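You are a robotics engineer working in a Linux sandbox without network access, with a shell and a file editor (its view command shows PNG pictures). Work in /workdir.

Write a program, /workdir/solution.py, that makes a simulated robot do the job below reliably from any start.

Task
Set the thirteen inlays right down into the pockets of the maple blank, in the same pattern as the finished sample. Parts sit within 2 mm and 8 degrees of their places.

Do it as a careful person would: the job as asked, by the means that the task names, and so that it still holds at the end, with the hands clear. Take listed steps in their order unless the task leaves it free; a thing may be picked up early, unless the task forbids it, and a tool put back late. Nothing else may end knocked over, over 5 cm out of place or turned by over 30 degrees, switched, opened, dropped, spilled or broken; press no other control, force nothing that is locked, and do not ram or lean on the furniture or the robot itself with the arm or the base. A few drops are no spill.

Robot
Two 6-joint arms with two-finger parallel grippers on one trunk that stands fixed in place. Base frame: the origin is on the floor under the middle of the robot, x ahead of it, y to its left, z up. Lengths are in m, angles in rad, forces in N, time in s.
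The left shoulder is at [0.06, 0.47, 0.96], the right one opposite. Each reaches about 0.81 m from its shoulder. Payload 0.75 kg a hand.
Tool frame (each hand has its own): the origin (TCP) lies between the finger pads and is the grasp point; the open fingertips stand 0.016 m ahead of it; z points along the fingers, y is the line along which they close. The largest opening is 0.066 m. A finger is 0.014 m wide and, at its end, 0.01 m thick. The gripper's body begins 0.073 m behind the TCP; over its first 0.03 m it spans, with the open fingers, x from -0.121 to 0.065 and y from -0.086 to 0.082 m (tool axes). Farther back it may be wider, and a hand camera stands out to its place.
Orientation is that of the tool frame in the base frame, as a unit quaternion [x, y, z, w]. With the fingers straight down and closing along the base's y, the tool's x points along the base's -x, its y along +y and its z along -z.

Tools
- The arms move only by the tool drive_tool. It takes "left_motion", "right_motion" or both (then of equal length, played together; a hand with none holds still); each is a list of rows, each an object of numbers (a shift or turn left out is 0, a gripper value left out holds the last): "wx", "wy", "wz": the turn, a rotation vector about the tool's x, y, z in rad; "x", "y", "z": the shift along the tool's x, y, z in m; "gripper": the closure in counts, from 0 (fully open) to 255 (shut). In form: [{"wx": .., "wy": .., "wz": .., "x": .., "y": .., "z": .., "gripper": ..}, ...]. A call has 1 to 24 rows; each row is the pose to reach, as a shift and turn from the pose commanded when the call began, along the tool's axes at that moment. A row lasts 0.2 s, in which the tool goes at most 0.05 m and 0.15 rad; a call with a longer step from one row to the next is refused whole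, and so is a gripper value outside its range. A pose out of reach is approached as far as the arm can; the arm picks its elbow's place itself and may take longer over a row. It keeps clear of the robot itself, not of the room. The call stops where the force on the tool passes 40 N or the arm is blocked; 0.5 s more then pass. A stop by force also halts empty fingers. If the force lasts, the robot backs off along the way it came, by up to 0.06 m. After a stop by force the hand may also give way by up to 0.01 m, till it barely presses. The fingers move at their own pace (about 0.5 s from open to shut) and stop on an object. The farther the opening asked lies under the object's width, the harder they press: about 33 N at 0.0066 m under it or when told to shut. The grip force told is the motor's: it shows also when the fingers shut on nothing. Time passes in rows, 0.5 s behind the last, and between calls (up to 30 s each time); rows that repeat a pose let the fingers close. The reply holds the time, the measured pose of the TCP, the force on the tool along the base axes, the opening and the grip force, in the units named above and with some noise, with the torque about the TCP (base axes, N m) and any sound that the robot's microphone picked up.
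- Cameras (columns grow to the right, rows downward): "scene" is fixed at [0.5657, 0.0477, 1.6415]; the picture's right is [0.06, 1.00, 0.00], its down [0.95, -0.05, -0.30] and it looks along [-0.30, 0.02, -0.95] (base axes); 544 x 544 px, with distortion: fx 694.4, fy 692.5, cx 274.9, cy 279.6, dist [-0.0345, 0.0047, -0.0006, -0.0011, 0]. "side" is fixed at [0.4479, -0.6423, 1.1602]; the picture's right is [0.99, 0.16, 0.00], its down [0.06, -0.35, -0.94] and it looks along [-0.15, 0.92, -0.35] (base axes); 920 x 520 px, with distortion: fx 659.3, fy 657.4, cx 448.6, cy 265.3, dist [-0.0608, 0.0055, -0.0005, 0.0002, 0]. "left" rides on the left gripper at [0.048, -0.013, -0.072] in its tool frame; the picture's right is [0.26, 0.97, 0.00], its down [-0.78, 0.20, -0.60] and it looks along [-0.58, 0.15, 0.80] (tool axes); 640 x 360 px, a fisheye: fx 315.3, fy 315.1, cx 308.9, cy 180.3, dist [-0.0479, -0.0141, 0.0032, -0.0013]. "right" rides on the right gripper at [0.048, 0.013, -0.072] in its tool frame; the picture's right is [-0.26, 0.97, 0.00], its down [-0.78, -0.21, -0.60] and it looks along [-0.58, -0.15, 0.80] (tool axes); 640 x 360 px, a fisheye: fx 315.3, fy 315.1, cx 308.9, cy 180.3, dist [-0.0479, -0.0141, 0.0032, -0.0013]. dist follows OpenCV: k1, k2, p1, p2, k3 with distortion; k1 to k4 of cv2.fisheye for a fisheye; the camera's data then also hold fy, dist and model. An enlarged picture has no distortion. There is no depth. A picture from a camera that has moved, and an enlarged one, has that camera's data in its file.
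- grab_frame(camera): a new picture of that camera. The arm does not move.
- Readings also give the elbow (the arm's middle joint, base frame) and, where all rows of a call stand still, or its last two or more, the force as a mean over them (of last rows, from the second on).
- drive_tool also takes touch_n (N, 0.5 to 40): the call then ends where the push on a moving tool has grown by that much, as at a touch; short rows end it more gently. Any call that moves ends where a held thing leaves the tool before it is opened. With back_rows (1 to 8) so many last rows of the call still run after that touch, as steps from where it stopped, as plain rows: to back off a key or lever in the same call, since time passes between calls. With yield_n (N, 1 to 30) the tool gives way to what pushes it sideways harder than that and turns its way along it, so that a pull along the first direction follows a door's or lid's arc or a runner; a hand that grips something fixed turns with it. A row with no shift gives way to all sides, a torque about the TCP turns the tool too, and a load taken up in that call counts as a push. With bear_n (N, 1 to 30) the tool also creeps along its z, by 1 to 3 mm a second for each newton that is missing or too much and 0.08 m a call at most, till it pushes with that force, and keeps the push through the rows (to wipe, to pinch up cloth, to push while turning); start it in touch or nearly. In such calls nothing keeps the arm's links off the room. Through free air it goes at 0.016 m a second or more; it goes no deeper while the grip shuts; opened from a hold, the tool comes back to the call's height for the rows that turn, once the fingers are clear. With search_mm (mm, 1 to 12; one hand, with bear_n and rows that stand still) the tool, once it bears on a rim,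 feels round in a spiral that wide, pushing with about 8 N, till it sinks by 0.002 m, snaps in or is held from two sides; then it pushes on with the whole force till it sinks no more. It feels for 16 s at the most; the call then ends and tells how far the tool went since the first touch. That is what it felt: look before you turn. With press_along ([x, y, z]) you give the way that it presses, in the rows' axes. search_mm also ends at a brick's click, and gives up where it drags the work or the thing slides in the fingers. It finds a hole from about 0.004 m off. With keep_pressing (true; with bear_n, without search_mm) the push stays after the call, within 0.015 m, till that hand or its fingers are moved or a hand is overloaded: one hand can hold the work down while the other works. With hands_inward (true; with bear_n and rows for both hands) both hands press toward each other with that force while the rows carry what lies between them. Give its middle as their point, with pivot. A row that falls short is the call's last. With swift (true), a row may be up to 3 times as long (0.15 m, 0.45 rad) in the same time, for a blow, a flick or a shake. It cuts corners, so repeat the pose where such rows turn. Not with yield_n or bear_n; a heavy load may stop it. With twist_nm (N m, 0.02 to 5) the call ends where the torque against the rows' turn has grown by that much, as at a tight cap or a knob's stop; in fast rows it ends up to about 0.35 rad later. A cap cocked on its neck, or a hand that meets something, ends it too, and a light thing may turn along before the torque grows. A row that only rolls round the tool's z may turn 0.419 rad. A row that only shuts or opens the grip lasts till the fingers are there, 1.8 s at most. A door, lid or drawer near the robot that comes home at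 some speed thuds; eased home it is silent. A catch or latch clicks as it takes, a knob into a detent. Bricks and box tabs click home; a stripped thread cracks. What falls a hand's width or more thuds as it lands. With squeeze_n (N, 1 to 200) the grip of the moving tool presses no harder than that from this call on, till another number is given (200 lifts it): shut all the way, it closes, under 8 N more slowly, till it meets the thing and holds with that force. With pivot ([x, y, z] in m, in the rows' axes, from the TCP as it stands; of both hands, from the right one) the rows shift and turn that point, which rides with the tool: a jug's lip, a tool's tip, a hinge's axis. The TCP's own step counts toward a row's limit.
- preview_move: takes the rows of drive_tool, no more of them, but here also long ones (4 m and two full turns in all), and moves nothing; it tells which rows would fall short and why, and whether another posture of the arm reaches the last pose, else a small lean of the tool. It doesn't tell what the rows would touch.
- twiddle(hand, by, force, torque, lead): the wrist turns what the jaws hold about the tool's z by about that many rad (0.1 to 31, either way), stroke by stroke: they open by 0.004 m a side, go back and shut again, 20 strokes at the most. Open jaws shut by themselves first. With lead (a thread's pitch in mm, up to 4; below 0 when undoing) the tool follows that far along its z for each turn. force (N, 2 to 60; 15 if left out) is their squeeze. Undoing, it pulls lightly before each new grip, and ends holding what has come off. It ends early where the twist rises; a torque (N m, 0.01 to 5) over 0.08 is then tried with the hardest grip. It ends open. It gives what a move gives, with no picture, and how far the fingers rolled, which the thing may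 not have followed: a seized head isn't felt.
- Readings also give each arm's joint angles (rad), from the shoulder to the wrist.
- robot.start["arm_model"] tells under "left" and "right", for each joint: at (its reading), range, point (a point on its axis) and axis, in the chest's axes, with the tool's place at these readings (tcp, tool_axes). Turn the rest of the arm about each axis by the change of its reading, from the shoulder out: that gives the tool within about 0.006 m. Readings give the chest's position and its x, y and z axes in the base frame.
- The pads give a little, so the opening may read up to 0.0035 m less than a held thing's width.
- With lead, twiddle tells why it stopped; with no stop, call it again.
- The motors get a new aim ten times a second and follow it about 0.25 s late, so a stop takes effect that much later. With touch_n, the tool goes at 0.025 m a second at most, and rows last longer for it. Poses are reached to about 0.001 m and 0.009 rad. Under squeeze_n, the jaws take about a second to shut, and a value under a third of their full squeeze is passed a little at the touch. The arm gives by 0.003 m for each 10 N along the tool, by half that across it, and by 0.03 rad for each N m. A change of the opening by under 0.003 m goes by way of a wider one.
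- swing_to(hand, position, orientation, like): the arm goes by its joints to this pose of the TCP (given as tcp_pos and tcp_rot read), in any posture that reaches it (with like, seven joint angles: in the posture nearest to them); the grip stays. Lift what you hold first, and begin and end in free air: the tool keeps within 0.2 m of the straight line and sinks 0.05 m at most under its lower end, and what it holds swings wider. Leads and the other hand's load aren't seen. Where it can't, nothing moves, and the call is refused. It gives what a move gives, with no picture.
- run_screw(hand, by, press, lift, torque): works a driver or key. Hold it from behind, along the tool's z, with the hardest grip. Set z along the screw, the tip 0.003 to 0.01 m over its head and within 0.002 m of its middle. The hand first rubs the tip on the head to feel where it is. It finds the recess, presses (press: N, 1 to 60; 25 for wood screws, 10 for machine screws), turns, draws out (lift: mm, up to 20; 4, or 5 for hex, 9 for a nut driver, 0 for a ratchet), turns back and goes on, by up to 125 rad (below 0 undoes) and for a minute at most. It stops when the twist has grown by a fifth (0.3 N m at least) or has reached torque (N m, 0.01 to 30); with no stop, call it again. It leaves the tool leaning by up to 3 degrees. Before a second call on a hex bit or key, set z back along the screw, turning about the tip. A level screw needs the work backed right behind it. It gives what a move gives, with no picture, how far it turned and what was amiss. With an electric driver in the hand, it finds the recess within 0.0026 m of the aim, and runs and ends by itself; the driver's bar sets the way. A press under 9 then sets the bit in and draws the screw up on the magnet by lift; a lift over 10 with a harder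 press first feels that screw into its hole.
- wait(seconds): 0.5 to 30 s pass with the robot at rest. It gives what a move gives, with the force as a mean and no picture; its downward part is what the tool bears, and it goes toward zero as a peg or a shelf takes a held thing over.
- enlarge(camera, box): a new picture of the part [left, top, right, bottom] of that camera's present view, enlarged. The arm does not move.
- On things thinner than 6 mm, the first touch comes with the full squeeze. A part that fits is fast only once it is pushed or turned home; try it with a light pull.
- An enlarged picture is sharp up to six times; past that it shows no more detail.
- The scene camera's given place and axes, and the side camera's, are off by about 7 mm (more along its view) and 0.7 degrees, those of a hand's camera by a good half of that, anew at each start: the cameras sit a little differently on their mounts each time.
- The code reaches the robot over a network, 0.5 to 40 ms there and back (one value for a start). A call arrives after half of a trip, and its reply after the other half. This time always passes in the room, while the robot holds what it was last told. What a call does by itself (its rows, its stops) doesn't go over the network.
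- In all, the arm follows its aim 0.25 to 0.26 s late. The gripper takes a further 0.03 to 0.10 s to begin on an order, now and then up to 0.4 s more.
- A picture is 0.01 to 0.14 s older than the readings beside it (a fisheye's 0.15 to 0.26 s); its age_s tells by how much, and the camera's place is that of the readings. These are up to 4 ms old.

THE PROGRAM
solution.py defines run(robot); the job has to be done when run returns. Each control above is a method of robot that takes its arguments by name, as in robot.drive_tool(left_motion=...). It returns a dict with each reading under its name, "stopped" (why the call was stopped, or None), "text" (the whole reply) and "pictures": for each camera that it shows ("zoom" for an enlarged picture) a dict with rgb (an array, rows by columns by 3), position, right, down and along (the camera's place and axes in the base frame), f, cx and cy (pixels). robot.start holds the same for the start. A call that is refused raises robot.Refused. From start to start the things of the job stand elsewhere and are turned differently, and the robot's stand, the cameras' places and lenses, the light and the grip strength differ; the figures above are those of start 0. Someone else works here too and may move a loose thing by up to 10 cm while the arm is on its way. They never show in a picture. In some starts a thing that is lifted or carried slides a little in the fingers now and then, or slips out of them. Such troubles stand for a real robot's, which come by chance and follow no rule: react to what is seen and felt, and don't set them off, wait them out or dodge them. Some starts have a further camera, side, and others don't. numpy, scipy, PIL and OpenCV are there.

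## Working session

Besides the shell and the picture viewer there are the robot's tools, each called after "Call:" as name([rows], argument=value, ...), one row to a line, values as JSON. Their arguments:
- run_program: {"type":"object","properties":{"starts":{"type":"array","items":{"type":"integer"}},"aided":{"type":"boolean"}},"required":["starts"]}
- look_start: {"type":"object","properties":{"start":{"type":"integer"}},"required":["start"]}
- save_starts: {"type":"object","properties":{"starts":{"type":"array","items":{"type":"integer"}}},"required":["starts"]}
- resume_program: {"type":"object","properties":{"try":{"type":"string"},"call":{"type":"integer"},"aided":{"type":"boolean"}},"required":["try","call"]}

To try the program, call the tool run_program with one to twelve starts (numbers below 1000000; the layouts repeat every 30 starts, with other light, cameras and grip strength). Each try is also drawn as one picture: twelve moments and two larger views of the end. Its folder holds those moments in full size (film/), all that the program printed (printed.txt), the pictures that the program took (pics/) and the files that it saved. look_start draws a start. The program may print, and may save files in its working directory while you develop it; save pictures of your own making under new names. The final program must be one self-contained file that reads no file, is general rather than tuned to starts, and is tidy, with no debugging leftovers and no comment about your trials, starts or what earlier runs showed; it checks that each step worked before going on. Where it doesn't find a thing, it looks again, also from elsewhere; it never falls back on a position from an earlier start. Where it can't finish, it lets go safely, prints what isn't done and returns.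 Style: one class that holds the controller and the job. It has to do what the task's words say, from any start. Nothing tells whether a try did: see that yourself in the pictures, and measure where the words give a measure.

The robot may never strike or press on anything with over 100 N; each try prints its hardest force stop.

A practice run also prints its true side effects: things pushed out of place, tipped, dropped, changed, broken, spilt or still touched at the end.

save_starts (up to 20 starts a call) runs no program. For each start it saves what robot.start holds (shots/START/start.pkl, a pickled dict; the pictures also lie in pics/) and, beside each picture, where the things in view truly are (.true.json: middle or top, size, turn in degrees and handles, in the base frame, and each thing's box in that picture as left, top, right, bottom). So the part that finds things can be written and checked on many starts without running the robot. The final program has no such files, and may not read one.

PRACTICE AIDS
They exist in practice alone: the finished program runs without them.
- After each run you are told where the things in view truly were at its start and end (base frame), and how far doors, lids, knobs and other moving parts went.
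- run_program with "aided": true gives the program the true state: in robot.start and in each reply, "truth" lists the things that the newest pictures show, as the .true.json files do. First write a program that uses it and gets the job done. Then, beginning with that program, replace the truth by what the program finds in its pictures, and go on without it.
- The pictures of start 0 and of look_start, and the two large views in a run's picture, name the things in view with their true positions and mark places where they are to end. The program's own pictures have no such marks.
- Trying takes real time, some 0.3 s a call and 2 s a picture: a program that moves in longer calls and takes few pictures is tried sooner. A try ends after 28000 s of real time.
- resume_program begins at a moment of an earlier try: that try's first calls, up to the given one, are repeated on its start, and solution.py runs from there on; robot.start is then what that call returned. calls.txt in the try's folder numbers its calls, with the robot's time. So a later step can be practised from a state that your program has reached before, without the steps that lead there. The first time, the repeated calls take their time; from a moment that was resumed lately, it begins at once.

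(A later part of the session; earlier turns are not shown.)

```bash
cd /workdir && cat src/d_arm.py src/e_plan.py
```

```text
# ---------------------------------------------------------------- the arms

SIDES = ('left', 'right')
SHOULDERS = {'left': np.array([0.06, 0.47, 0.96]), 'right': np.array([0.06, -0.47, 0.96])}
JOINT_SIGNS = {'left': np.array([-1, 1, 1, -1, 1, -1]), 'right': np.ones(6)}
UPPER_ARM, FOREARM, HAND = np.array([0.06, 0, 0.3]), 0.3, np.array([0, 0, 0.216])
TCP = shift(0, 0, -0.016)
LINKS = [('z', np.zeros(3)), ('y', UPPER_ARM), ('y', UP * FOREARM), ('z', np.zeros(3)), ('y', np.zeros(3)),
         ('z', HAND)]
SAG = np.array([0, 22, -8, 0, 15, 0]) / 1000            # where the joints rest, relative to their command
STICTION = np.array([4.2, 12, 7, 2.2, 2.5, 5.2]) / 1000  # how far they trail it while they move
WIDEST = 66 * MM


def chain(side, joints):
    """The hand's pose, and the shift and turn of the hand for a radian of each joint."""
    at, axes, points = shift(SHOULDERS[side]), [], []
    for (axis, link), angle in zip(LINKS, joints):
        axes.append(at[:3, 'xyz'.index(axis)])
        points.append(at[:3, 3])
        at = at @ about(axis, angle) @ shift(link)
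    return at, np.c_[np.cross(axes, at[:3, 3] - np.array(points)), axes].T


def hand_at(side, joints):
    return chain(side, joints)[0]


def joints_for(side, hands):
    """The joint angles, elbow up, for hand poses; an elbow angle near 0.2 means that the pose is out of reach."""
    wrist = hands[..., :3, 3] - hands[..., :3, :3] @ HAND - SHOULDERS[side]
    upper, kink = np.linalg.norm(UPPER_ARM), np.arctan2(UPPER_ARM[0], UPPER_ARM[2])
    bend = np.arccos(np.clip(((wrist ** 2).sum(-1) - upper ** 2 - FOREARM ** 2) / (2 * upper * FOREARM), -1, 1))
    waist = np.arctan2(wrist[..., 1], wrist[..., 0])
    shoulder = (np.arctan2(np.hypot(wrist[..., 0], wrist[..., 1]), wrist[..., 2]) - kink
                - np.arctan2(FOREARM * np.sin(bend), upper + FOREARM * np.cos(bend)))
    elbow = bend + kink
    forearm = Rotation.from_euler('ZY', np.stack([waist, shoulder + elbow], -1)).as_matrix()
    rest = np.swapaxes(forearm, -1, -2) @ hands[..., :3, :3]
    return np.stack([waist, shoulder, elbow, np.arctan2(rest[..., 1, 2], rest[..., 0, 2]),
                     np.arccos(np.clip(rest[..., 2, 2], -1, 1)), np.arctan2(rest[..., 2, 1], -rest[..., 2, 0])], -1)


def strain(joints):
    """How near postures come to the joints' limits or to a straight elbow or wrist; infinite if too near."""
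    hard = np.array([[-1.9, -1.2, 0.48, -2.8, 0.3, -2.85], [1.9, 1.19, 2.8, 2.8, 2.05, 2.85]])
    soft = np.array([[-1.6, -0.9, 0.92, -2.2, 0.55, -2.3], [1.6, 1.05, 2.5, 2.2, 1.8, 2.3]])
    shares = np.maximum((joints[..., None, :] - soft) / (hard - soft), 0).max(-2)
    return np.where(shares.max(-1) < 1, 1.2 * (shares ** 2).sum(-1), np.inf)


def joints_to(side, joints, place):
    """The posture with the same wrist angles that brings the fingertips nearest to a place, above all in height."""
    joints = np.array(joints)
    for _ in range(8):
        at, rates = chain(side, joints)
        miss = place - at[:3, 3]
        step = np.linalg.solve(rates[:3, :3].T @ rates[:3, :3] + 1e-3 * np.eye(3), rates[:3, :3].T @ miss)
        joints[:3] += np.clip(step, -0.3, 0.3)
        joints[2] = max(joints[2], 0.45)
        if np.abs(miss).max() < 0.3 * MM:
            break
    at, rates = chain(side, joints)
    joints[1] += (place[2] - at[2, 3]) / rates[2, 1]
    return joints


def outward(side, at):
    """The level direction from the shoulder to a pose."""
    return unit((at[:3, 3] - SHOULDERS[side]) * [1, 1, 0])


def between(a, b, share):
    return moved(a, gap(a, b) * share)


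def leaning(place, heading, lean):
    """A hand pose whose fingers point down and lean toward the heading, with the camera on the side behind."""
    return shift(place) @ about('z', heading) @ about('y', np.pi - lean)


def taper(sign, *ends):
    """A part of a finger, between two sections: each gives its span in x and in y, and its z, in millimetres."""
    return frustum(*(np.array([[x1, y0, z], [x1, y1, z], [x0, y1, z], [x0, y0, z]]) * [MM, sign * MM, MM]
                     for x0, x1, y0, y1, z in ends), step=1.0)


# The fingers as they look; their pads, which are what touches things, are blunter.
FINGER_SECTIONS = [((-1.2, 8.8, 0, 1.65, 0), (-18.1, 18.5, 4.3, 23.9, -50)),
                   ((-18, 19, 3.8, 80, -50), (-34, 25, 5, 80, -70))]
FINGERS = [(sign, taper(sign, *ends)) for sign in (-1, 1) for ends in FINGER_SECTIONS]
FINGER_RIM = np.array([[14.6, 15.0, -30], [8.8, 1.65, 0], [8.8, 0, 0], [-1.2, 0, 0], [-16.4, 3.9, -45]]) * MM
PAD_HALF_WIDTH, PAD_THICKNESS = 7 * MM, 10 * MM
CAMERA_MOUNTS = {'left': untwist([0.0484, -0.0127, -0.088, -0.5438, -0.4184, 1.2642]),
                 'right': untwist([0.0484, 0.0127, -0.088, -0.4483, -0.5823, 1.7592])}


def fingers(hand, opening):
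    return [(solid, hand @ shift(0, sign * opening / 2, 0)) for sign, solid in FINGERS]


def finger_edges(opening):
    """The outline of the open fingertips, as the hand's camera sees it."""
    rows = []
    for sign in (-1, 1):
        rim = (FINGER_RIM + [0, opening / 2, 0]) * [1, sign, 1]
        for a, b, outward in zip(rim, rim[1:], ([1, 0, 0], [1, 0, 0], [0, -sign, 0], [0, -sign, 0])):
            rows += [np.r_[point, unit(b - a), outward] for point in beads(a, b, 0.4 * MM)]
    points, tangents, outward = np.split(np.array(rows), 3, axis=1)
    ones = np.ones(len(points))
    return Record(points=points, tangents=tangents, outward=outward, brighter=ones, rim=ones > 0, blur=ones * 0.05 * MM)
# ---------------------------------------------------------------- room for the hand

MAP_CORNER, MAP_SIZE, MAP_MARGINS = np.array([0.0, -0.7]), (1000, 1400), (1, 3, 6)
BODY_BOXES = [((-30, 38), (-88, 88), (-135, -87)), ((-123, -26), (-28, 28), (-175, -100)),
              ((34, 67), (-28, 28), (-125, -80)), ((-42, 44), (-42, 42), (-260, -135))]
BODY_POINTS = np.array([(x, y, z) for xs, ys, zs in BODY_BOXES for z in zs
                        for x in np.linspace(*xs, 6) for y in np.linspace(*ys, 2 + (ys[1] - ys[0]) // 14)]) * MM
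PAD_POINTS = np.array([(across * PAD_HALF_WIDTH, out * PAD_THICKNESS, -back * MM) for back in (0, 3, 6, 10, 14)
                       for across in (-1, -0.5, 0, 0.5, 1) for out in (0, 0.5, 1) if not back or abs(across) == 1])
SHANK_POINTS = np.array([(3.8 + across * min(5 + 0.34 * back, 28), out, -back) for back in (18, 24, 32, 42, 54, 70, 87)
                         for across in (-1, -0.5, 0, 0.5, 1) for out in (0, min(2 + 0.45 * back, 30))]) * MM


def on_both_fingers(points, opening):
    points = points + [0, opening / 2, 0]
    return np.vstack([points, points * [1, -1, 1]])


def hand_points(opening):
    return np.vstack([BODY_POINTS, on_both_fingers(np.vstack([PAD_POINTS, SHANK_POINTS]), opening)])


def height_maps(things):
    """Maps of how high things, each given by its corners, stand on the table: one for each margin round them."""
    maps = np.full((len(MAP_MARGINS), *MAP_SIZE), TABLE, np.float32)
    for corners in sorted(things, key=lambda corners: corners[:, 2].max()):
        hull = cv2.convexHull(np.round((corners[:, :2] - MAP_CORNER) / MM)[:, ::-1].astype(np.int32))
        for heights, margin in zip(maps, MAP_MARGINS):
            cv2.fillConvexPoly(heights, hull, corners[:, 2].max())
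            cv2.polylines(heights, [hull], True, corners[:, 2].max(), 2 * margin - 1)
    return maps


def intrusion(maps, hands, points):
    """How deep, at most, the points of a hand lie in each map, for each of the hand's poses."""
    places = points @ np.swapaxes(hands[:, :3, :3], 1, 2) + hands[:, None, :3, 3]
    cells = np.clip(np.round((places[..., :2] - MAP_CORNER) / MM).astype(int), 0, np.array(MAP_SIZE) - 1)
    return (maps[:, cells[..., 0], cells[..., 1]] - places[..., 2]).max(-1)


def crowding(maps, hands, width, opening):
    """A cost for how closely the hand, open or shut on that width, comes to things; infinite if it strikes them."""
    points = np.vstack([hand_points(opening), on_both_fingers(PAD_POINTS, width)])
    tight, near, wide = np.maximum(intrusion(maps, hands, points), 0) / MM
    return np.where(tight < 2.5, 1.5 * tight + 0.3 * np.minimum(near, 4) + 0.1 * np.minimum(wide, 4), np.inf)


def box(outline, at, top):
    return np.c_[carry(at, np.c_[outline, np.zeros(len(outline))])[:, :2], np.full(len(outline), top)]


# ---------------------------------------------------------------- grasps

# The ways to pinch each shape from the side: the hand's heading in degrees, and a cost for pinching corners.
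PINCHES = {'dot': [(0, 0)],
           'bar': [(0, 0), (90, 0.3)],
           'diamond': [(57.3, 0), (-57.3, 0), (0, 4), (90, 3)],
           'lozenge': [(90, 0), (39.3, 0.2), (-39.3, 0.2), (0, 4)],
           'arrow': [(90, 0), (-90, 0), (0, 1.2), (180, 1.2)]}
SPINS = {shape: np.array([about('z', 2 * np.pi * k / count) for k in range(count)])
         for shape, count in (('dot', 24), ('bar', 2), ('diamond', 2), ('lozenge', 2), ('arrow', 1))}
SYMMETRIES = {shape: np.concatenate([spins, spins @ about('y', np.pi)]) for shape, spins in SPINS.items()}
TOPPLING = {shape: np.arctan2((outline * side_normals(outline)).sum(1).min(), THICKNESS / 2)
            for shape, outline in OUTLINES.items()}


def grasps_for(shape):
    """Poses of the hand in the inlay's frame, each with the width that it grips and a cost.

    The first kind leaves the part free that goes into the pocket. The second keeps the pads off the floor both
    when the inlay lies on its side and when it stands. The third holds it by its top and bottom.
    """
    rows, middle = [], shift(0, -3 * MM * (shape == 'arrow'), 0)
    for heading, cost in PINCHES[shape]:
        frame = (middle if abs(heading) == 90 else pose()) @ about('z', heading * DEG)
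        along, across = ((OUTLINES[shape] - frame[:2, 3]) @ frame[:2, :2]).T
        width = np.ptp(across).round(4)
        for lean in np.arange(-90, 91, 6) * DEG:
            way, rise, run = np.sign(lean), PAD_HALF_WIDTH * abs(np.sin(lean)), PAD_HALF_WIDTH * np.cos(lean)
            if abs(lean) < 62 * DEG:
                rows.append((frame @ leaning([way * rise, 0, rise + 0.3 * MM], 0, lean), width, cost))
            if abs(lean) > 28 * DEG:
                tip = [way * min(1 * MM, (way * along).max() - 1.3 * MM - run), 0, max(-1 * MM, rise - 5.2 * MM)]
                rows += [(frame @ leaning(tip, 0, lean) @ shift(0, 0, -back), width, cost + extra)
                         for back, extra in ((0, 0.1), (1.5 * MM, 0.5))]
    rows += [(middle @ about('z', way) @ about('x', np.pi / 2), THICKNESS, 0.5)
             for way in np.arange(1 if shape == 'dot' else 24) * 15 * DEG]
    return Record(**dict(zip(('hands', 'widths', 'costs'), map(np.array, zip(*rows)))))


GRASPS = {shape: grasps_for(shape) for shape in OUTLINES}


def lowest(shape, poses):
    """The height of an inlay's lowest point."""
    solid = SOLIDS[shape]
    return (poses[..., 2, :3] @ solid.corners.T).min(-1) + poses[..., 2, 3] - solid.radius


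def laid(shape, at, floor):
    """An inlay's pose, raised or lowered so that it touches a floor of this height."""
    return shift(0, 0, floor - lowest(shape, at)) @ at


def foot(at):
    """The middle of the lower face of an inlay that stands about upright."""
    return at[:3, 3] - THICKNESS / 2 * np.sign(at[2, 2]) * at[:3, 2]


def slant(hands):
    """The angle between the fingers and straight down."""
    return np.arccos(np.clip(-hands[..., 2, 2], -1, 1))


def tipped(shape, poses, axes, angle):
    """An inlay's poses, each turned about its axis, with the lowest point kept at its height."""
    out = poses.copy()
    out[..., :3, :3] = Rotation.from_rotvec(axes * angle).as_matrix() @ poses[..., :3, :3]
    out[..., 2, 3] += lowest(shape, poses) - lowest(shape, out)
    return out


def backed_off(hand, distance):
    """A hand pose moved back along the way by which the fingers come over a thing: upward, along their pads."""
    return shift(distance * unit(UP - hand[:3, 1] * hand[2, 1])) @ hand


def unlike(shape, a, b):
    """The angle between two attitudes of an inlay, its symmetries aside."""
    traces = np.trace((inverse(a) @ b @ SYMMETRIES[shape])[:, :3, :3], axis1=1, axis2=2)
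    return np.arccos(np.clip((traces.max() - 1) / 2, -1, 1))


def apart(one, other):
    return np.linalg.norm(one.pose[:3, 3] - other.pose[:3, 3])


def kind_of(inlay):
    return inlay.colour, inlay.shape


def name(inlay):
    return ' '.join(kind_of(inlay))


def alike(one, other):
    return kind_of(one) == kind_of(other) and apart(one, other) < 12 * MM


# ---------------------------------------------------------------- the way into a pocket

def hooks_for(shape):
    """The ways to enter with one corner first: the tilt that dips it, and the direction into the pocket's corner."""
    outline = OUTLINES[shape]
    if shape == 'dot':
        ways = [(way, 1.2 * way) for way in ring(1, 12)]
    else:
        sides = np.stack([np.roll(outline, 1, 0) - outline, np.roll(outline, -1, 0) - outline], 1)
        ways = zip(unit(-np.linalg.inv(sides).sum(-1)), grown(outline, 1.0) - outline)
    return [Record(tilt=angle * np.r_[-down[1], down[0], 0], down=np.r_[down, 0], pull=np.r_[pull, 0], cost=cost)
            for down, pull in ways for angle, cost in ((13 * DEG, 0), (8 * DEG, 1))]


HOOKS = {shape: hooks_for(shape) for shape in OUTLINES}


def in_pocket(shape, tilt, aside=np.zeros(3), height=0.0):
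    """An inlay's pose in the frame of its seat: tilted, shifted aside, and this high over the pocket's floor."""
    return laid(shape, shift(aside - 5 * MM * UP) @ turn(tilt) @ shift(5 * MM * UP), height - THICKNESS / 2)


def way_in(shape, hook, last_tilt, aim, rows=np.arange(23)):
    """The poses, in the frame of its seat, through which an inlay is led into its pocket.

    It comes down tilted, dips one corner into the pocket, draws that against the walls and is righted there.
    Meanwhile it is led off by aim, because the soft arm slides outward when it bears on something.
    """
    shares = np.interp(rows, [1, 7, 19], [1.5, 1.2, 0])
    pulls = np.interp(rows, [7, 12, 18, 21], [-1.2, 2.5, 2.5, 0]) * MM
    leads = np.interp(rows, [5, 7, 18, 21], [0, 1, 1, 0])
    heights = np.interp(rows, [1, 5, 7, 12, 19], [12, 5, 1.5, 1.5, -2]) * MM
    return np.array([in_pocket(shape, last_tilt + share * (hook.tilt - last_tilt), pull * hook.pull + lead * aim, height)
                     for share, pull, lead, height in zip(shares, pulls, leads, heights)])
```

```bash
cd /workdir && sed -n 1,480p src/m_job.py
```

```text
# ---------------------------------------------------------------- the job

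ZERO_SD = np.array([1.0, 0.3, 0.5, 2.2, 2.2, 2.0]) * DEG    # how far the joints' readings may be off
FLEX_SD = np.r_[np.full(3, 0.7 * MM), np.full(3, 0.4 * DEG)]  # what else is off, and changes with the posture
SQUEEZE, PAD_GIVE = 25, 1.1 * MM
SLIDE = 0.4                                                 # how far the tips slide outward for each length pressed in
MOST_TRIES, MOST_FAILURES, MOST_SEARCHES, MOST_MISHAPS = 7, 7, 5, 40
HOME, PROUD, OUT = range(3)
# The board's tray and the things on it, the vice, its cue and the things at the back: x and y from the blank, and top.
NEIGHBOURS = [((-0.17, -0.01), (0.255, 0.56), 0.752), ((-0.17, -0.01), (0.268, 0.56), 0.8),
              ((0.003, 0.075), (0.213, 0.56), 0.775), ((0.015, 0.075), (0.25, 0.56), 0.85), ((0.19, 0.39), (0, 0.6), 0.95)]
HEADINGS, LEANS = (grid.ravel() for grid in np.meshgrid(np.arange(-8, 9) * 15 * DEG, np.arange(-2, 9) * 7 * DEG))


class Mishap(Exception):
    """A step did not work out."""


class InlaySetter:
    """Controls both arms and sets the inlays.

    A Kalman filter holds the errors of both arms (joint zeros and flex) and the place of the blank; each picture
    of the blank from a hand's camera improves them.
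    """

    def __init__(self, robot):
        self.robot = robot
        self.arms = {side: Record(side=side, zeros=slice(12 * k, 12 * k + 6), flex=slice(12 * k + 6, 12 * k + 12),
                                  joints=None, command=None, direction=np.zeros(6), doubt=5.0, parked=False, held=None,
                                  mount=CAMERA_MOUNTS[side], lens=robot.start['pictures'][side])
                     for k, side in enumerate(SIDES)}
        self.state = np.zeros(27)
        self.variance = np.diag(np.r_[ZERO_SD, FLEX_SD, ZERO_SD, FLEX_SD, 0, 0, 0] ** 2)
        self.bench = self.board = self.sample = self.scene_fix = None
        self.casts = {camera: np.zeros(2) for camera in (*SIDES, 'scene')}
        self.colours, self.earlier = [None] * len(POCKETS), []
        self.loose, self.phantoms, self.done, self.reviewed = [], [], set(), set()
        self.failures, self.searches, self.troubled = np.zeros(len(POCKETS)), 0, False
        self.take_readings(robot.start)

    # ------------------------------------------------------------ where things are

    def call(self, control, **arguments):
        try:
            return getattr(self.robot, control)(**arguments)
        except self.robot.Refused as refusal:
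            raise Mishap(f'{control} was refused: {refusal}') from refusal

    def take_readings(self, reply):
        for side, arm in self.arms.items():
            joints = np.array(reply[side + '_joint angles'])[[0, 1, 3, 4, 5, 6]] * JOINT_SIGNS[side]
            if arm.joints is not None:
                kept = np.exp(-np.abs(joints - arm.joints).max() / 0.3)
                self.state[arm.flex] *= kept
                self.variance[arm.flex] *= kept
                self.variance[:, arm.flex] *= kept
                self.variance[arm.flex, arm.flex] += np.diag(FLEX_SD ** 2) * (1 - kept ** 2)
            arm.joints, arm.opening = joints, reply[side + '_opening']

    def hand(self, arm):
        """Where the hand truly is, as far as that is known."""
        return moved(hand_at(arm.side, arm.joints + self.state[arm.zeros]), self.state[arm.flex])

    def posture(self, arm, hand):
        """The joint readings at which the hand truly has this pose."""
        return joints_for(arm.side, moved(hand, -self.state[arm.flex])) - self.state[arm.zeros]

    def effort(self, arm, hands):
        return strain(joints_for(arm.side, hands) - self.state[arm.zeros])

    @property
    def blank(self):
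        return shift(self.state[24:26], BLANK_HEIGHT) @ about('z', self.state[26])

    def doubt_blank(self, place_sd, turn_sd):
        self.variance[24:, 24:] += np.diag([place_sd, place_sd, turn_sd]) ** 2

    def assume_blank(self, at):
        self.state[24:] = twist(at)[[0, 1, 5]]
        self.doubt_blank(15 * MM, 1.5 * DEG)

    def seat(self, pocket):
        return self.blank @ SEATS[pocket]

    def room(self, without=None, filled=None):
        """Height maps of all that the hand has to keep clear of: first the robot's stand, then what is on the bench."""
        things = [box(rectangle(0.1, 0.7), shift(0.1, 0, 0), 0.845)]
        if self.bench is None:
            return height_maps(things + [box(rectangle(0.4, 0.6), shift(0.6, 0, 0), 0.85)])
        things += [box(np.array(list(itertools.product(xs, ys))), self.bench, top) for xs, ys, top in NEIGHBOURS]
        things += [box(rectangle(27 * MM, 186 * MM), self.blank, TABLE + 10 * MM), carry(self.blank, BLANK_BODY.corners)]
        if self.sample is not None:
            things.append(carry(self.sample, SAMPLE_BODY.corners))
        if self.board is not None:
            things.append(box(BOARD_OUTLINE, self.board, BOARD_HEIGHT - 1 * MM))
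        things += [carry(self.seat(k), SOLIDS[POCKETS[k][0]].corners) for k in (self.done if filled is None else filled)]
        things += [carry(inlay.pose, SOLIDS[inlay.shape].corners) for inlay in self.loose if inlay is not without]
        return height_maps(things)

    def floor_at(self, place):
        """The height of what a loose inlay at this place lies on."""
        if (np.abs(carry(inverse(self.blank), place)[:2]) < [20 * MM, 186 * MM]).all():
            return BLANK_HEIGHT
        if self.board is not None and (np.abs(carry(inverse(self.board), place)[:2]) < BOARD_OUTLINE.max(0)).all():
            return BOARD_HEIGHT
        return TABLE

    # ------------------------------------------------------------ moving

    def send(self, arm, commands, opening=None, **options):
        """Drives the arm through joint commands, in as many rows and calls as that needs."""
        rows = [arm.command]
        for command in commands:
            step = gap(hand_at(arm.side, rows[-1]) @ TCP, hand_at(arm.side, command) @ TCP)
            count = 1 + int(max(np.linalg.norm(step[:3]) / 0.04, np.linalg.norm(step[3:]) / 0.125))
            rows += list(np.linspace(rows[-1], command, count + 1)[1:])
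        grip = {} if opening is None else {'gripper': float(np.clip(255 * (1 - opening / WIDEST), 0, 255))}
        for first in range(1, len(rows), 24):
            batch, origin = rows[first:first + 24], inverse(hand_at(arm.side, arm.command) @ TCP)
            motion = [dict(zip(('x', 'y', 'z', 'wx', 'wy', 'wz'),
                               twist(origin @ hand_at(arm.side, row) @ TCP).tolist()), **grip) for row in batch]
            reply = self.call('drive_tool', **{arm.side + '_motion': motion}, **options)
            self.take_readings(reply)
            arm.command = batch[-1]
            if reply['stopped']:
                arm.command, arm.doubt = arm.joints, 5.0
                raise Mishap(f"the {arm.side} arm stopped: {reply['stopped']}")

    def follow(self, arm, path, free=True, **options):
        """Leads the joints along a path, commanding them ahead by their sag and friction.

        Rows are relative, so what the joints miss in free air is put down to the command that the next rows start from.
        """
        commands, last = [], arm.joints
        arm.doubt += 0.1 + 8 * np.abs(path[-1] - last).max()
        for joints in path:
            arm.direction = np.where(np.abs(joints - last) > 0.0007, np.sign(joints - last), arm.direction)
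            commands.append(joints - SAG + arm.direction * STICTION)
            last = joints
        self.send(arm, commands, **options)
        if free:
            arm.doubt /= 1 + arm.doubt
            arm.command = arm.command + arm.doubt * (arm.joints - last)

    def line(self, arm, end, step=8 * MM):
        start = self.hand(arm)
        span = gap(start, end)
        count = 1 + int(max(np.linalg.norm(span[:3]) / step, np.linalg.norm(span[3:]) / (6 * step)))
        return [self.posture(arm, between(start, end, (k + 1) / count)) for k in range(count)]

    def run_up(self, arm, hand):
        """Postures that bring each joint to this pose from the same side every time, as on the way down."""
        joints, above = self.posture(arm, hand), self.posture(arm, backed_off(hand, 3 * MM))
        behind = above - 0.003 * np.sign(joints - above + 0.0003)
        return [behind, behind, behind, joints, joints]

    def settle(self, arm, hand, across, height=np.inf):
        """Brings the hand to a pose nearby, several times if need be, till it is within these bounds of it."""
        for _ in range(5):
            miss = gap(hand, self.hand(arm))
            if np.linalg.norm(miss[:2]) < across and abs(miss[2]) < min(height, 2 * across) and np.abs(miss[3:]).max() < 1.2 * DEG:
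                break
            self.follow(arm, self.line(arm, backed_off(hand, 3 * MM))[:-1] + self.run_up(arm, hand))

    def withdraw(self, arm, distance, **options):
        self.follow(arm, self.line(arm, backed_off(self.hand(arm), distance), 4 * MM), **options)

    def travel(self, arm, hand, **options):
        """Takes the hand to a pose, in a bow over whatever lies between; the other arm makes way first."""
        for other in self.arms.values():
            if other is not arm:
                self.park(other)
        arm.parked = False
        start, end = arm.joints, self.posture(arm, hand)
        a, b = hand_at(arm.side, start)[:3, 3], hand_at(arm.side, end)[:3, 3]
        count = 1 + int(max(np.linalg.norm(b - a) / 0.035, np.abs(end - start)[3:].sum() / 0.16))
        top, maps = max(a[2], b[2], 0.83 * (count > 3)), self.room()
        points = hand_points(max(arm.opening, options.get('opening') or 0))
        if arm.held:
            points = np.vstack([points, carry(arm.held.at, SOLIDS[arm.held.shape].corners)])
        for _ in range(3):
            path = [joints_to(arm.side, start + (end - start) * share, np.r_[(a + (b - a) * share)[:2], top])
                    for share in np.arange(count + 1) / count]
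            hands = np.array([hand_at(arm.side, joints + self.state[arm.zeros]) for joints in path])
            lack = intrusion(maps, hands, points).max() + (28 * MM if count > 3 else 8 * MM)
            if lack < 1 * MM:
                break
            top += lack
        self.follow(arm, path[:1] + path + self.run_up(arm, hand), **options)

    def park(self, arm):
        """Takes the arm up and back, out of the other arm's way and out of the scene camera's view."""
        if arm.parked:
            return
        hand = self.hand(arm)
        if hand[2, 3] < 0.9:
            self.follow(arm, [joints_to(arm.side, arm.joints, np.r_[hand[:2, 3], 0.93])] * 2)
        joints = joints_for(arm.side, leaning([0.25, 0.85 * SHOULDERS[arm.side][1], 1.0], 0, 0))
        tool = hand_at(arm.side, joints) @ TCP
        self.take_readings(self.call('swing_to', hand=arm.side, position=tool[:3, 3].tolist(),
                                     orientation=Rotation.from_matrix(tool[:3, :3]).as_quat().tolist(),
                                     like=np.insert(joints * JOINT_SIGNS[arm.side], 2, 0).tolist()))
        arm.command, arm.direction, arm.doubt, arm.parked = joints, np.zeros(6), 5.0, True

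    def park_both(self):
        for arm in self.arms.values():
            self.park(arm)

    def set_fingers(self, arm, opening, **options):
        self.send(arm, [arm.command], opening=opening, **options)

    def widest_opening(self, maps, hand, width, choices):
        """The widest of these openings beyond the width that brings the fingers no nearer to anything."""
        depths = [max(intrusion(maps, hand[None], hand_points(width + extra))[1, 0], 0) for extra in choices]
        return width + max(extra for extra, depth in zip(choices, depths) if depth < depths[0] + 0.5 * MM)

    # ------------------------------------------------------------ looking

    def look(self, arm, target, width):
        """An enlarged picture, by the hand's camera, of about this width round a point."""
        hand, lens = self.hand(arm), arm.lens
        seen = carry(inverse(hand @ arm.mount), target)
        angle = np.arctan2(np.hypot(*seen[:2]), seen[2])
        middle = [lens['cx'], lens['cy']] + lens['f'] * angle * (1 + lens['dist'][0] * angle ** 2) * unit(seen[:2])
        size = np.array(lens['rgb'].shape[1::-1])
        half = int(np.clip(lens['f'] * np.arctan2(width / 2, np.linalg.norm(seen)), 54, size.min() / 2))
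        middle = np.clip(middle, half, size - half).astype(int)
        reply = self.call('enlarge', camera=arm.side, box=np.r_[middle - half, middle + half].tolist())
        picture = as_picture(reply['pictures']['zoom'])
        picture.at, picture.cast = hand @ arm.mount, self.casts[arm.side]
        block(picture, fingers(hand, arm.held.width + 0.2 * MM if arm.held else arm.opening))
        return picture

    def view(self, target, distance, width, arms=None, heading=None, lean=10 * DEG):
        """Takes a hand's camera to where it sees a point past the fingers, and returns the arm and the picture."""
        maps, options = self.room(), []
        for arm in arms or self.arms.values():
            ahead = shift(-arm.mount[:3, 3] - distance * unit([-0.3, -arm.mount[1, 3] / 0.1, 1]))
            hands = np.array([leaning(target, *angles) @ ahead for angles in zip(HEADINGS, LEANS)])
            costs = self.effort(arm, hands) + 2 * (LEANS - lean) ** 2 + 0.2 * arm.parked
            costs += 0.05 * HEADINGS ** 2 if heading is None else 0.5 * (1 - np.cos(HEADINGS - heading))
            depths = intrusion(maps, hands, hand_points(40 * MM))[-1]
            costs += np.where(depths < -10 * MM, 0, np.inf)
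            options.append((costs.min(), arm, hands[costs.argmin()]))
        cost, arm, hand = min(options, key=lambda option: option[0])
        if np.isinf(cost):
            if distance > 0.3:
                raise Mishap('no hand can look there')
            return self.view(target, distance + 0.025, width, arms, heading, lean)
        self.travel(arm, hand, opening=None if arm.held else 40 * MM)
        return arm, self.look(arm, target, width)

    def overview(self):
        """A picture of the bench by the scene camera, put together from enlargements."""
        self.park_both()
        whole, side, shots = as_picture(self.robot.start['pictures']['scene']), 190, []
        region = pixels(whole, box(rectangle(0.21, 0.28), self.bench @ shift(-0.01, 0, 0), TABLE)).astype(np.float32)
        size = np.array(whole.rgb.shape[1::-1])
        low, high = np.clip(region.min(0), 0, size - side), np.clip(region.max(0), side, size) - side
        counts = 1 + np.ceil(np.maximum(high - low, 0) / (side - 6)).astype(int)
        for corner in itertools.product(*(np.linspace(*ends).astype(int) for ends in zip(low, high, counts))):
            tile = (rectangle(side / 2, side / 2) + corner + side / 2).astype(np.float32)
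            if cv2.intersectConvexConvex(region, tile)[0] > 0:
                reply = self.call('enlarge', camera='scene', box=np.r_[corner, np.add(corner, side)].tolist())
                shots.append(reply['pictures']['zoom'])
        picture = stitched(shots)
        if self.scene_fix is None:
            score, at = match_row(picture, contrast(picture, 25), self.blank, (0.03, 0.03), np.arange(-8, 9) * 0.3 * DEG)
            if score > 0.4:
                self.scene_fix, self.casts['scene'] = self.blank @ inverse(at), colour_cast([picture], at, MAPLE_FROM_ABOVE)
        if self.scene_fix is not None:
            picture.at, picture.cast = self.scene_fix @ picture.at, self.casts['scene']
            self.find_sample(picture)
            self.follow_blank(picture)
        self.find_board(picture)
        return picture

    def follow_blank(self, picture):
        """Notices in an overview whether the blank has been moved, and where to."""
        free = picture.free
        block(picture, [] if self.sample is None else [(SAMPLE_BODY, self.sample)])
        image, picture.free, picture.bodies = contrast(picture, 25), free, []
        here = match_row(picture, image, self.blank, (4 * MM, 4 * MM), np.arange(-2, 3) * 0.5 * DEG)
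        anywhere = match_row(picture, image, self.bench, (0.16, 0.16), np.arange(-45, 46) * DEG)
        if anywhere[0] > max(0.35, here[0] + 0.08):
            self.assume_blank(anywhere[1])

    def sweep(self, targets):
        """Pictures of the bench: first by the scene camera, then by the hands, from over each of these points."""
        yield self.overview()
        for target in targets():
            yield self.view(target, 0.22, 0.3)[1]

    def find_own_fingertips(self, arm):
        """Measures where the hand's camera sits, from the outline of the open fingers."""
        given, edges = inverse(CAMERA_MOUNTS[arm.side]), finger_edges(arm.opening)
        picture = self.look(arm, carry(self.hand(arm), [0, 0, -0.01]), 0.12)
        guess = slide(picture, [shift(0, 0, z * MM) @ given for z in (0, -4, 4, -8, 8)], lambda _: edges, 14 * MM,
                      0.6 * MM)
        fit = fit_pose(picture, guess, lambda _: edges, spread(8 * MM, 0.1 * DEG), [2 * MM, 1 * MM, 0.5 * MM], given)
        if fit.support > 0.6:
            arm.mount = inverse(fit.at)
        return fit.support > 0.6

    def fit_blank(self, arm, picture, pocket, reach=4 * MM, guess=None):
        """Fits the blank round a pocket and learns from that; returns whether it was found."""
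        near = shift(POCKETS[pocket][1][:3, 3])
        expected = inverse(picture.at) @ self.blank @ near
        start = expected if guess is None else inverse(picture.at) @ guess @ near
        eye = carry(near, inverse(start)[:3, 3])
        parts = [BLANK_EDGES, some(BASE_EDGES, ~hidden(BASE_EDGES.points, eye, [(BLANK_BODY, pose())], 0.7 * MM))]
        for k, (shape, _) in enumerate(POCKETS):
            edges = placed(visible_edges(SOLIDS[shape], carry(inverse(SEATS[k]), eye)), SEATS[k])
            edges.blur += 0.15 * MM
            parts.append(some(edges, edges.points[:, 2] > 0.5 * MM) if k in self.done else POCKET_EDGES[k])
        model = joined(parts)
        model = some(model, ~hidden(model.points, eye, [(SOLIDS[POCKETS[k][0]], SEATS[k]) for k in self.done], -0.4 * MM))
        model = placed(model, inverse(near))
        bodies = [(solid, inverse(picture.at) @ at) for solid, at in picture.bodies]

        def edges_for(at):
            return some(model, ~hidden(carry(at, model.points), np.zeros(3), bodies, 0.7 * MM))

        def fitted(share):
            first = slide(picture, [shift(unit(start[:3, 3]) * reach * share) @ start], edges_for, reach, 0.6 * MM)
            return fit_pose(picture, first, edges_for, spread(reach, 6 * reach),
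                            [0.6 * reach, 2 * MM, 1 * MM, 0.5 * MM], start)

        fit = fitted(0)
        if fit.count < 200 or fit.support < 0.8:
            fit = max([fit, *map(fitted, (-0.5, 0.5, -1, 1))], key=lambda other: other.evidence)
        if fit.support < 0.5 or fit.count < 12:
            return False
        self.learn(arm, self.blank @ near, twist(inverse(expected) @ fit.at), fit.information)
        picture.at = self.hand(arm) @ arm.mount
        picture.bodies = [(solid, picture.at @ at) for solid, at in bodies]
        return True

    def learn(self, arm, spot, surprise, information):
        """Updates the filter: a spot of the blank was seen off its expected pose by surprise, in its own axes."""
        hand, joint_rates = chain(arm.side, arm.joints + self.state[arm.zeros])
        lever, rates = np.eye(6), np.zeros((6, 27))
        lever[:3, 3:] = np.cross(np.eye(3), spot[:3, 3] - hand[:3, 3]).T
        rates[:, arm.zeros], rates[:, arm.flex] = -lever @ joint_rates, -lever
        rates[:, 24:] = np.c_[np.eye(6)[:, :2], np.r_[np.cross(UP, spot[:3, 3] - self.blank[:3, 3]), UP]]
        rates = np.kron(np.eye(2), spot[:3, :3].T) @ rates
        noise = np.linalg.inv(information + spread(0.05, 0.5)) + np.linalg.inv(spread(0.25 * MM, 0.2 * DEG))
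        if surprise @ np.linalg.solve(rates @ self.variance @ rates.T + noise, surprise) > 25:
            self.doubt_blank(np.linalg.norm(surprise[:2]), abs(surprise[5]))
        gain = self.variance @ rates.T @ np.linalg.inv(rates @ self.variance @ rates.T + noise)
        self.state += gain @ surprise
        self.variance -= gain @ rates @ self.variance

    def sight_blank(self, arm, pocket, search, turn_range):
        """Looks for the blank from well above a pocket, and learns from it; returns whether it was found."""
        _, picture = self.view(carry(self.blank, POCKETS[pocket][1][:3, 3]), 0.2, 0.3, [arm], heading=0)
        score, at = match_row(picture, contrast(picture, 25), self.blank, (search, search),
                              np.arange(-turn_range, turn_range, 0.7 * DEG))
        return score > 0.2 and self.fit_blank(arm, picture, pocket, 8 * MM, at)

    def find_blank(self):
        """Finds the blank anywhere on the bench, by the fixed cameras or else by the hands."""
        self.park_both()
        middle, turns = shift(0.55, 0, BLANK_HEIGHT), np.arange(-30, 31) * DEG
        for camera in ('scene', 'side', 'left', 'right'):
            if camera in SIDES:
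                picture = self.view(carry(middle, [0, 0.2 * SHOULDERS[camera][1], 0]), 0.3, 0.6, [self.arms[camera]])[1]
            elif camera in self.robot.start['pictures']:
                picture = as_picture(self.call('grab_frame', camera=camera)['pictures'][camera])
            else:
                continue
            size = 11 * MM * picture.f / np.linalg.norm(picture.at[:3, 3] - middle[:3, 3])
            score, at = match_row(picture, contrast(picture, size), middle, (0.2, 0.25), turns)
            if score > 0.45:
                self.bench = at if self.bench is None else self.bench
                return self.assume_blank(at)
        raise Mishap('the blank is not in sight')

    def calibrate(self, arm):
        """Measures the arm's errors on the blank, from afar and then closely in several postures."""
        outer = len(POCKETS) - 2 if arm.side == 'left' else 1
        inner, inward = (outer + 6) // 2, -np.sign(SHOULDERS[arm.side][1])
        for place in ([0.4, -0.14 * inward, 0.93], [0.45, -0.1 * inward, 0.9], [0.36, -0.2 * inward, 0.96]):
            self.travel(arm, leaning(place, 0, 0.3), opening=WIDEST)
            if self.find_own_fingertips(arm):
                break
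        if not any(self.sight_blank(arm, pocket, 0.05, 8 * DEG) for pocket in (inner, outer, 6)):
            raise Mishap(f'the {arm.side} hand does not see the blank')
        pictures = []
        for pocket, heading, lean in ((inner, 0.7, 0.2), (outer, 1.7, 0), (outer, -0.6, 0.1), (inner, 0.4, 0.7)):
            _, picture = self.view(carry(self.blank, POCKETS[pocket][1][:3, 3]), 0.135, 0.13, [arm], heading * inward, lean)
            if self.fit_blank(arm, picture, pocket, 12 * MM):
                pictures.append(picture)
        self.casts[arm.side] = colour_cast(pictures, self.blank, MAPLE)

    def find_sample(self, picture):
        """Finds the sample as a row of coloured patches behind the blank; returns whether the picture shows it."""
        image = (1 - 2 * np.max([paint(picture, colour, 0.8) for colour in COLOURS], 0)) * picture.free
        places = [] if self.sample is None else [(self.sample, (0.015, 0.015), np.arange(-3, 4))]
        places.append((shift(0.11, 0, SAMPLE_HEIGHT - BLANK_HEIGHT) @ self.blank, (0.065, 0.12), np.arange(-25, 26)))
        for frame, search, turns in places:
            score, at = match_row(picture, image, frame, search, turns * DEG)
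            if score > 0.25:
                self.sample = at
                return True
        return False

    def read_sample(self, picture):
        """Reads the colours of those inlays of the sample that the picture shows."""
        if not self.find_sample(picture):
            return
        tints = [paint(picture, colour, 0.8) for colour in COLOURS]
        for k, (_, pocket) in enumerate(POCKETS):
            spots = pixels(picture, carry(self.sample @ pocket, np.c_[ring(1.5 * MM, 8), np.zeros(8)]))
            if inside(picture, spots).all() and sample(picture.free.astype(np.float32), spots).min() > 0.9:
                shares = np.array([sample(tint, spots).mean() for tint in tints])
                if shares.max() > 0.7 and shares.sum() - shares.max() < 0.3:
                    self.colours[k] = COLOURS[shares.argmax()]

    def learn_pattern(self):
        def targets():
            for k in (3, 9, 1, 11, 6, 0, 12, 4, 8):
                if None in self.colours[max(k - 2, 0):k + 3]:
                    guess = shift(0.11, 0, 0.02) @ self.blank if self.sample is None else self.sample
                    yield carry(guess, POCKETS[k][1][:3, 3])

        pictures = []
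        for picture in self.sweep(targets):
            self.read_sample(picture)
            pictures.append(picture)
            if None not in self.colours:
                return pictures[0]
        raise Mishap('the pattern of the sample cannot be read')

    def kind(self, pocket):
        return self.colours[pocket], POCKETS[pocket][0]

    def find_board(self, picture):
        """Finds the felt board as the place where its outline holds the most white."""
        lab, frame = picture.lab, shift(-0.1, 0, BOARD_HEIGHT - BLANK_HEIGHT) @ self.bench
        white = ((np.hypot(lab[..., 1], lab[..., 2]) < 14) & (lab[..., 0] > 0.75 * np.percentile(lab[..., 0], 97)))
        template = np.pad(np.ones((38, 177), np.float32), 4, constant_values=-2)
        score, at = match_row(picture, white.astype(np.float32), frame, (0.12, 0.12), np.arange(-30, 31) * DEG,
                              template=template)
        if score > 0.4:
            self.board = at

    def ground(self, picture, pixel):
        """Where a loose inlay seen at this pixel would be, and how the ground is there: see find_inlays."""
        def over(frame, height, half):
            return (np.abs(carry(inverse(frame), on_plane(picture, pixel, height))[:2]) < half).all()

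        if self.sample is not None and any(over(self.sample, SAMPLE_HEIGHT - k * 10 * MM, (0.022, 0.17)) for k in range(4)):
            return None, None
        if over(self.blank, BLANK_HEIGHT + THICKNESS / 2, (21 * MM, 160 * MM)):
            place = on_plane(picture, pixel, BLANK_HEIGHT + THICKNESS / 2)
            taken = any(np.linalg.norm(place - self.seat(k)[:3, 3]) < 12 * MM for k in self.done)
            return None if taken else place, None
        if any(over(self.blank, height, (half * MM, 187 * MM)) for height, half in ((0.788, 19), (0.77, 19), (0.748, 27))):
            return None, None
        place = on_plane(picture, pixel, BOARD_HEIGHT + THICKNESS / 2)
        if self.floor_at(place) != BOARD_HEIGHT:
            place = on_plane(picture, pixel, TABLE + THICKNESS / 2)
        steps = np.c_[ring(19 * MM, 48), np.zeros(48)]
        rises = np.array([self.floor_at(place + step) for step in steps]) - self.floor_at(place)
        downhill = None if self.board is None or rises.max() > 10 * MM else unit(-rises @ steps)
        x, y, _ = carry(inverse(self.bench), place)
        return place if -0.21 < x < 0.2 and -0.29 < y < 0.31 else None, downhill

    def rest_on_floor(self, inlay, eye):
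        """Slides a found inlay along the line of sight till it touches what it lies on; returns whether it can."""
        solid, ray = SOLIDS[inlay.shape], inlay.pose[:3, 3] - eye
        corners = carry(inlay.pose, solid.corners)
        floor = self.floor_at(inlay.pose[:3, 3] if inlay.resting else corners[corners[:, 2].argmin()])
        if not inlay.resting:
            floor = TABLE if floor == BOARD_HEIGHT else floor - 2 * MM * (floor == BLANK_HEIGHT)
        inlay.pose = shift(ray * (floor - lowest(inlay.shape, inlay.pose)) / ray[2]) @ inlay.pose
        height_sd, tilt_sd = (0.7 * MM, 0.5 * DEG) if inlay.resting else (2 * MM, 5 * DEG)
        inlay.variance = in_frame(scatter([3 * MM, 3 * MM, height_sd], [tilt_sd, tilt_sd, 4 * DEG]), inlay.pose[:3, :3])
        x, y, z = carry(inverse(self.blank), inlay.pose[:3, 3])
```

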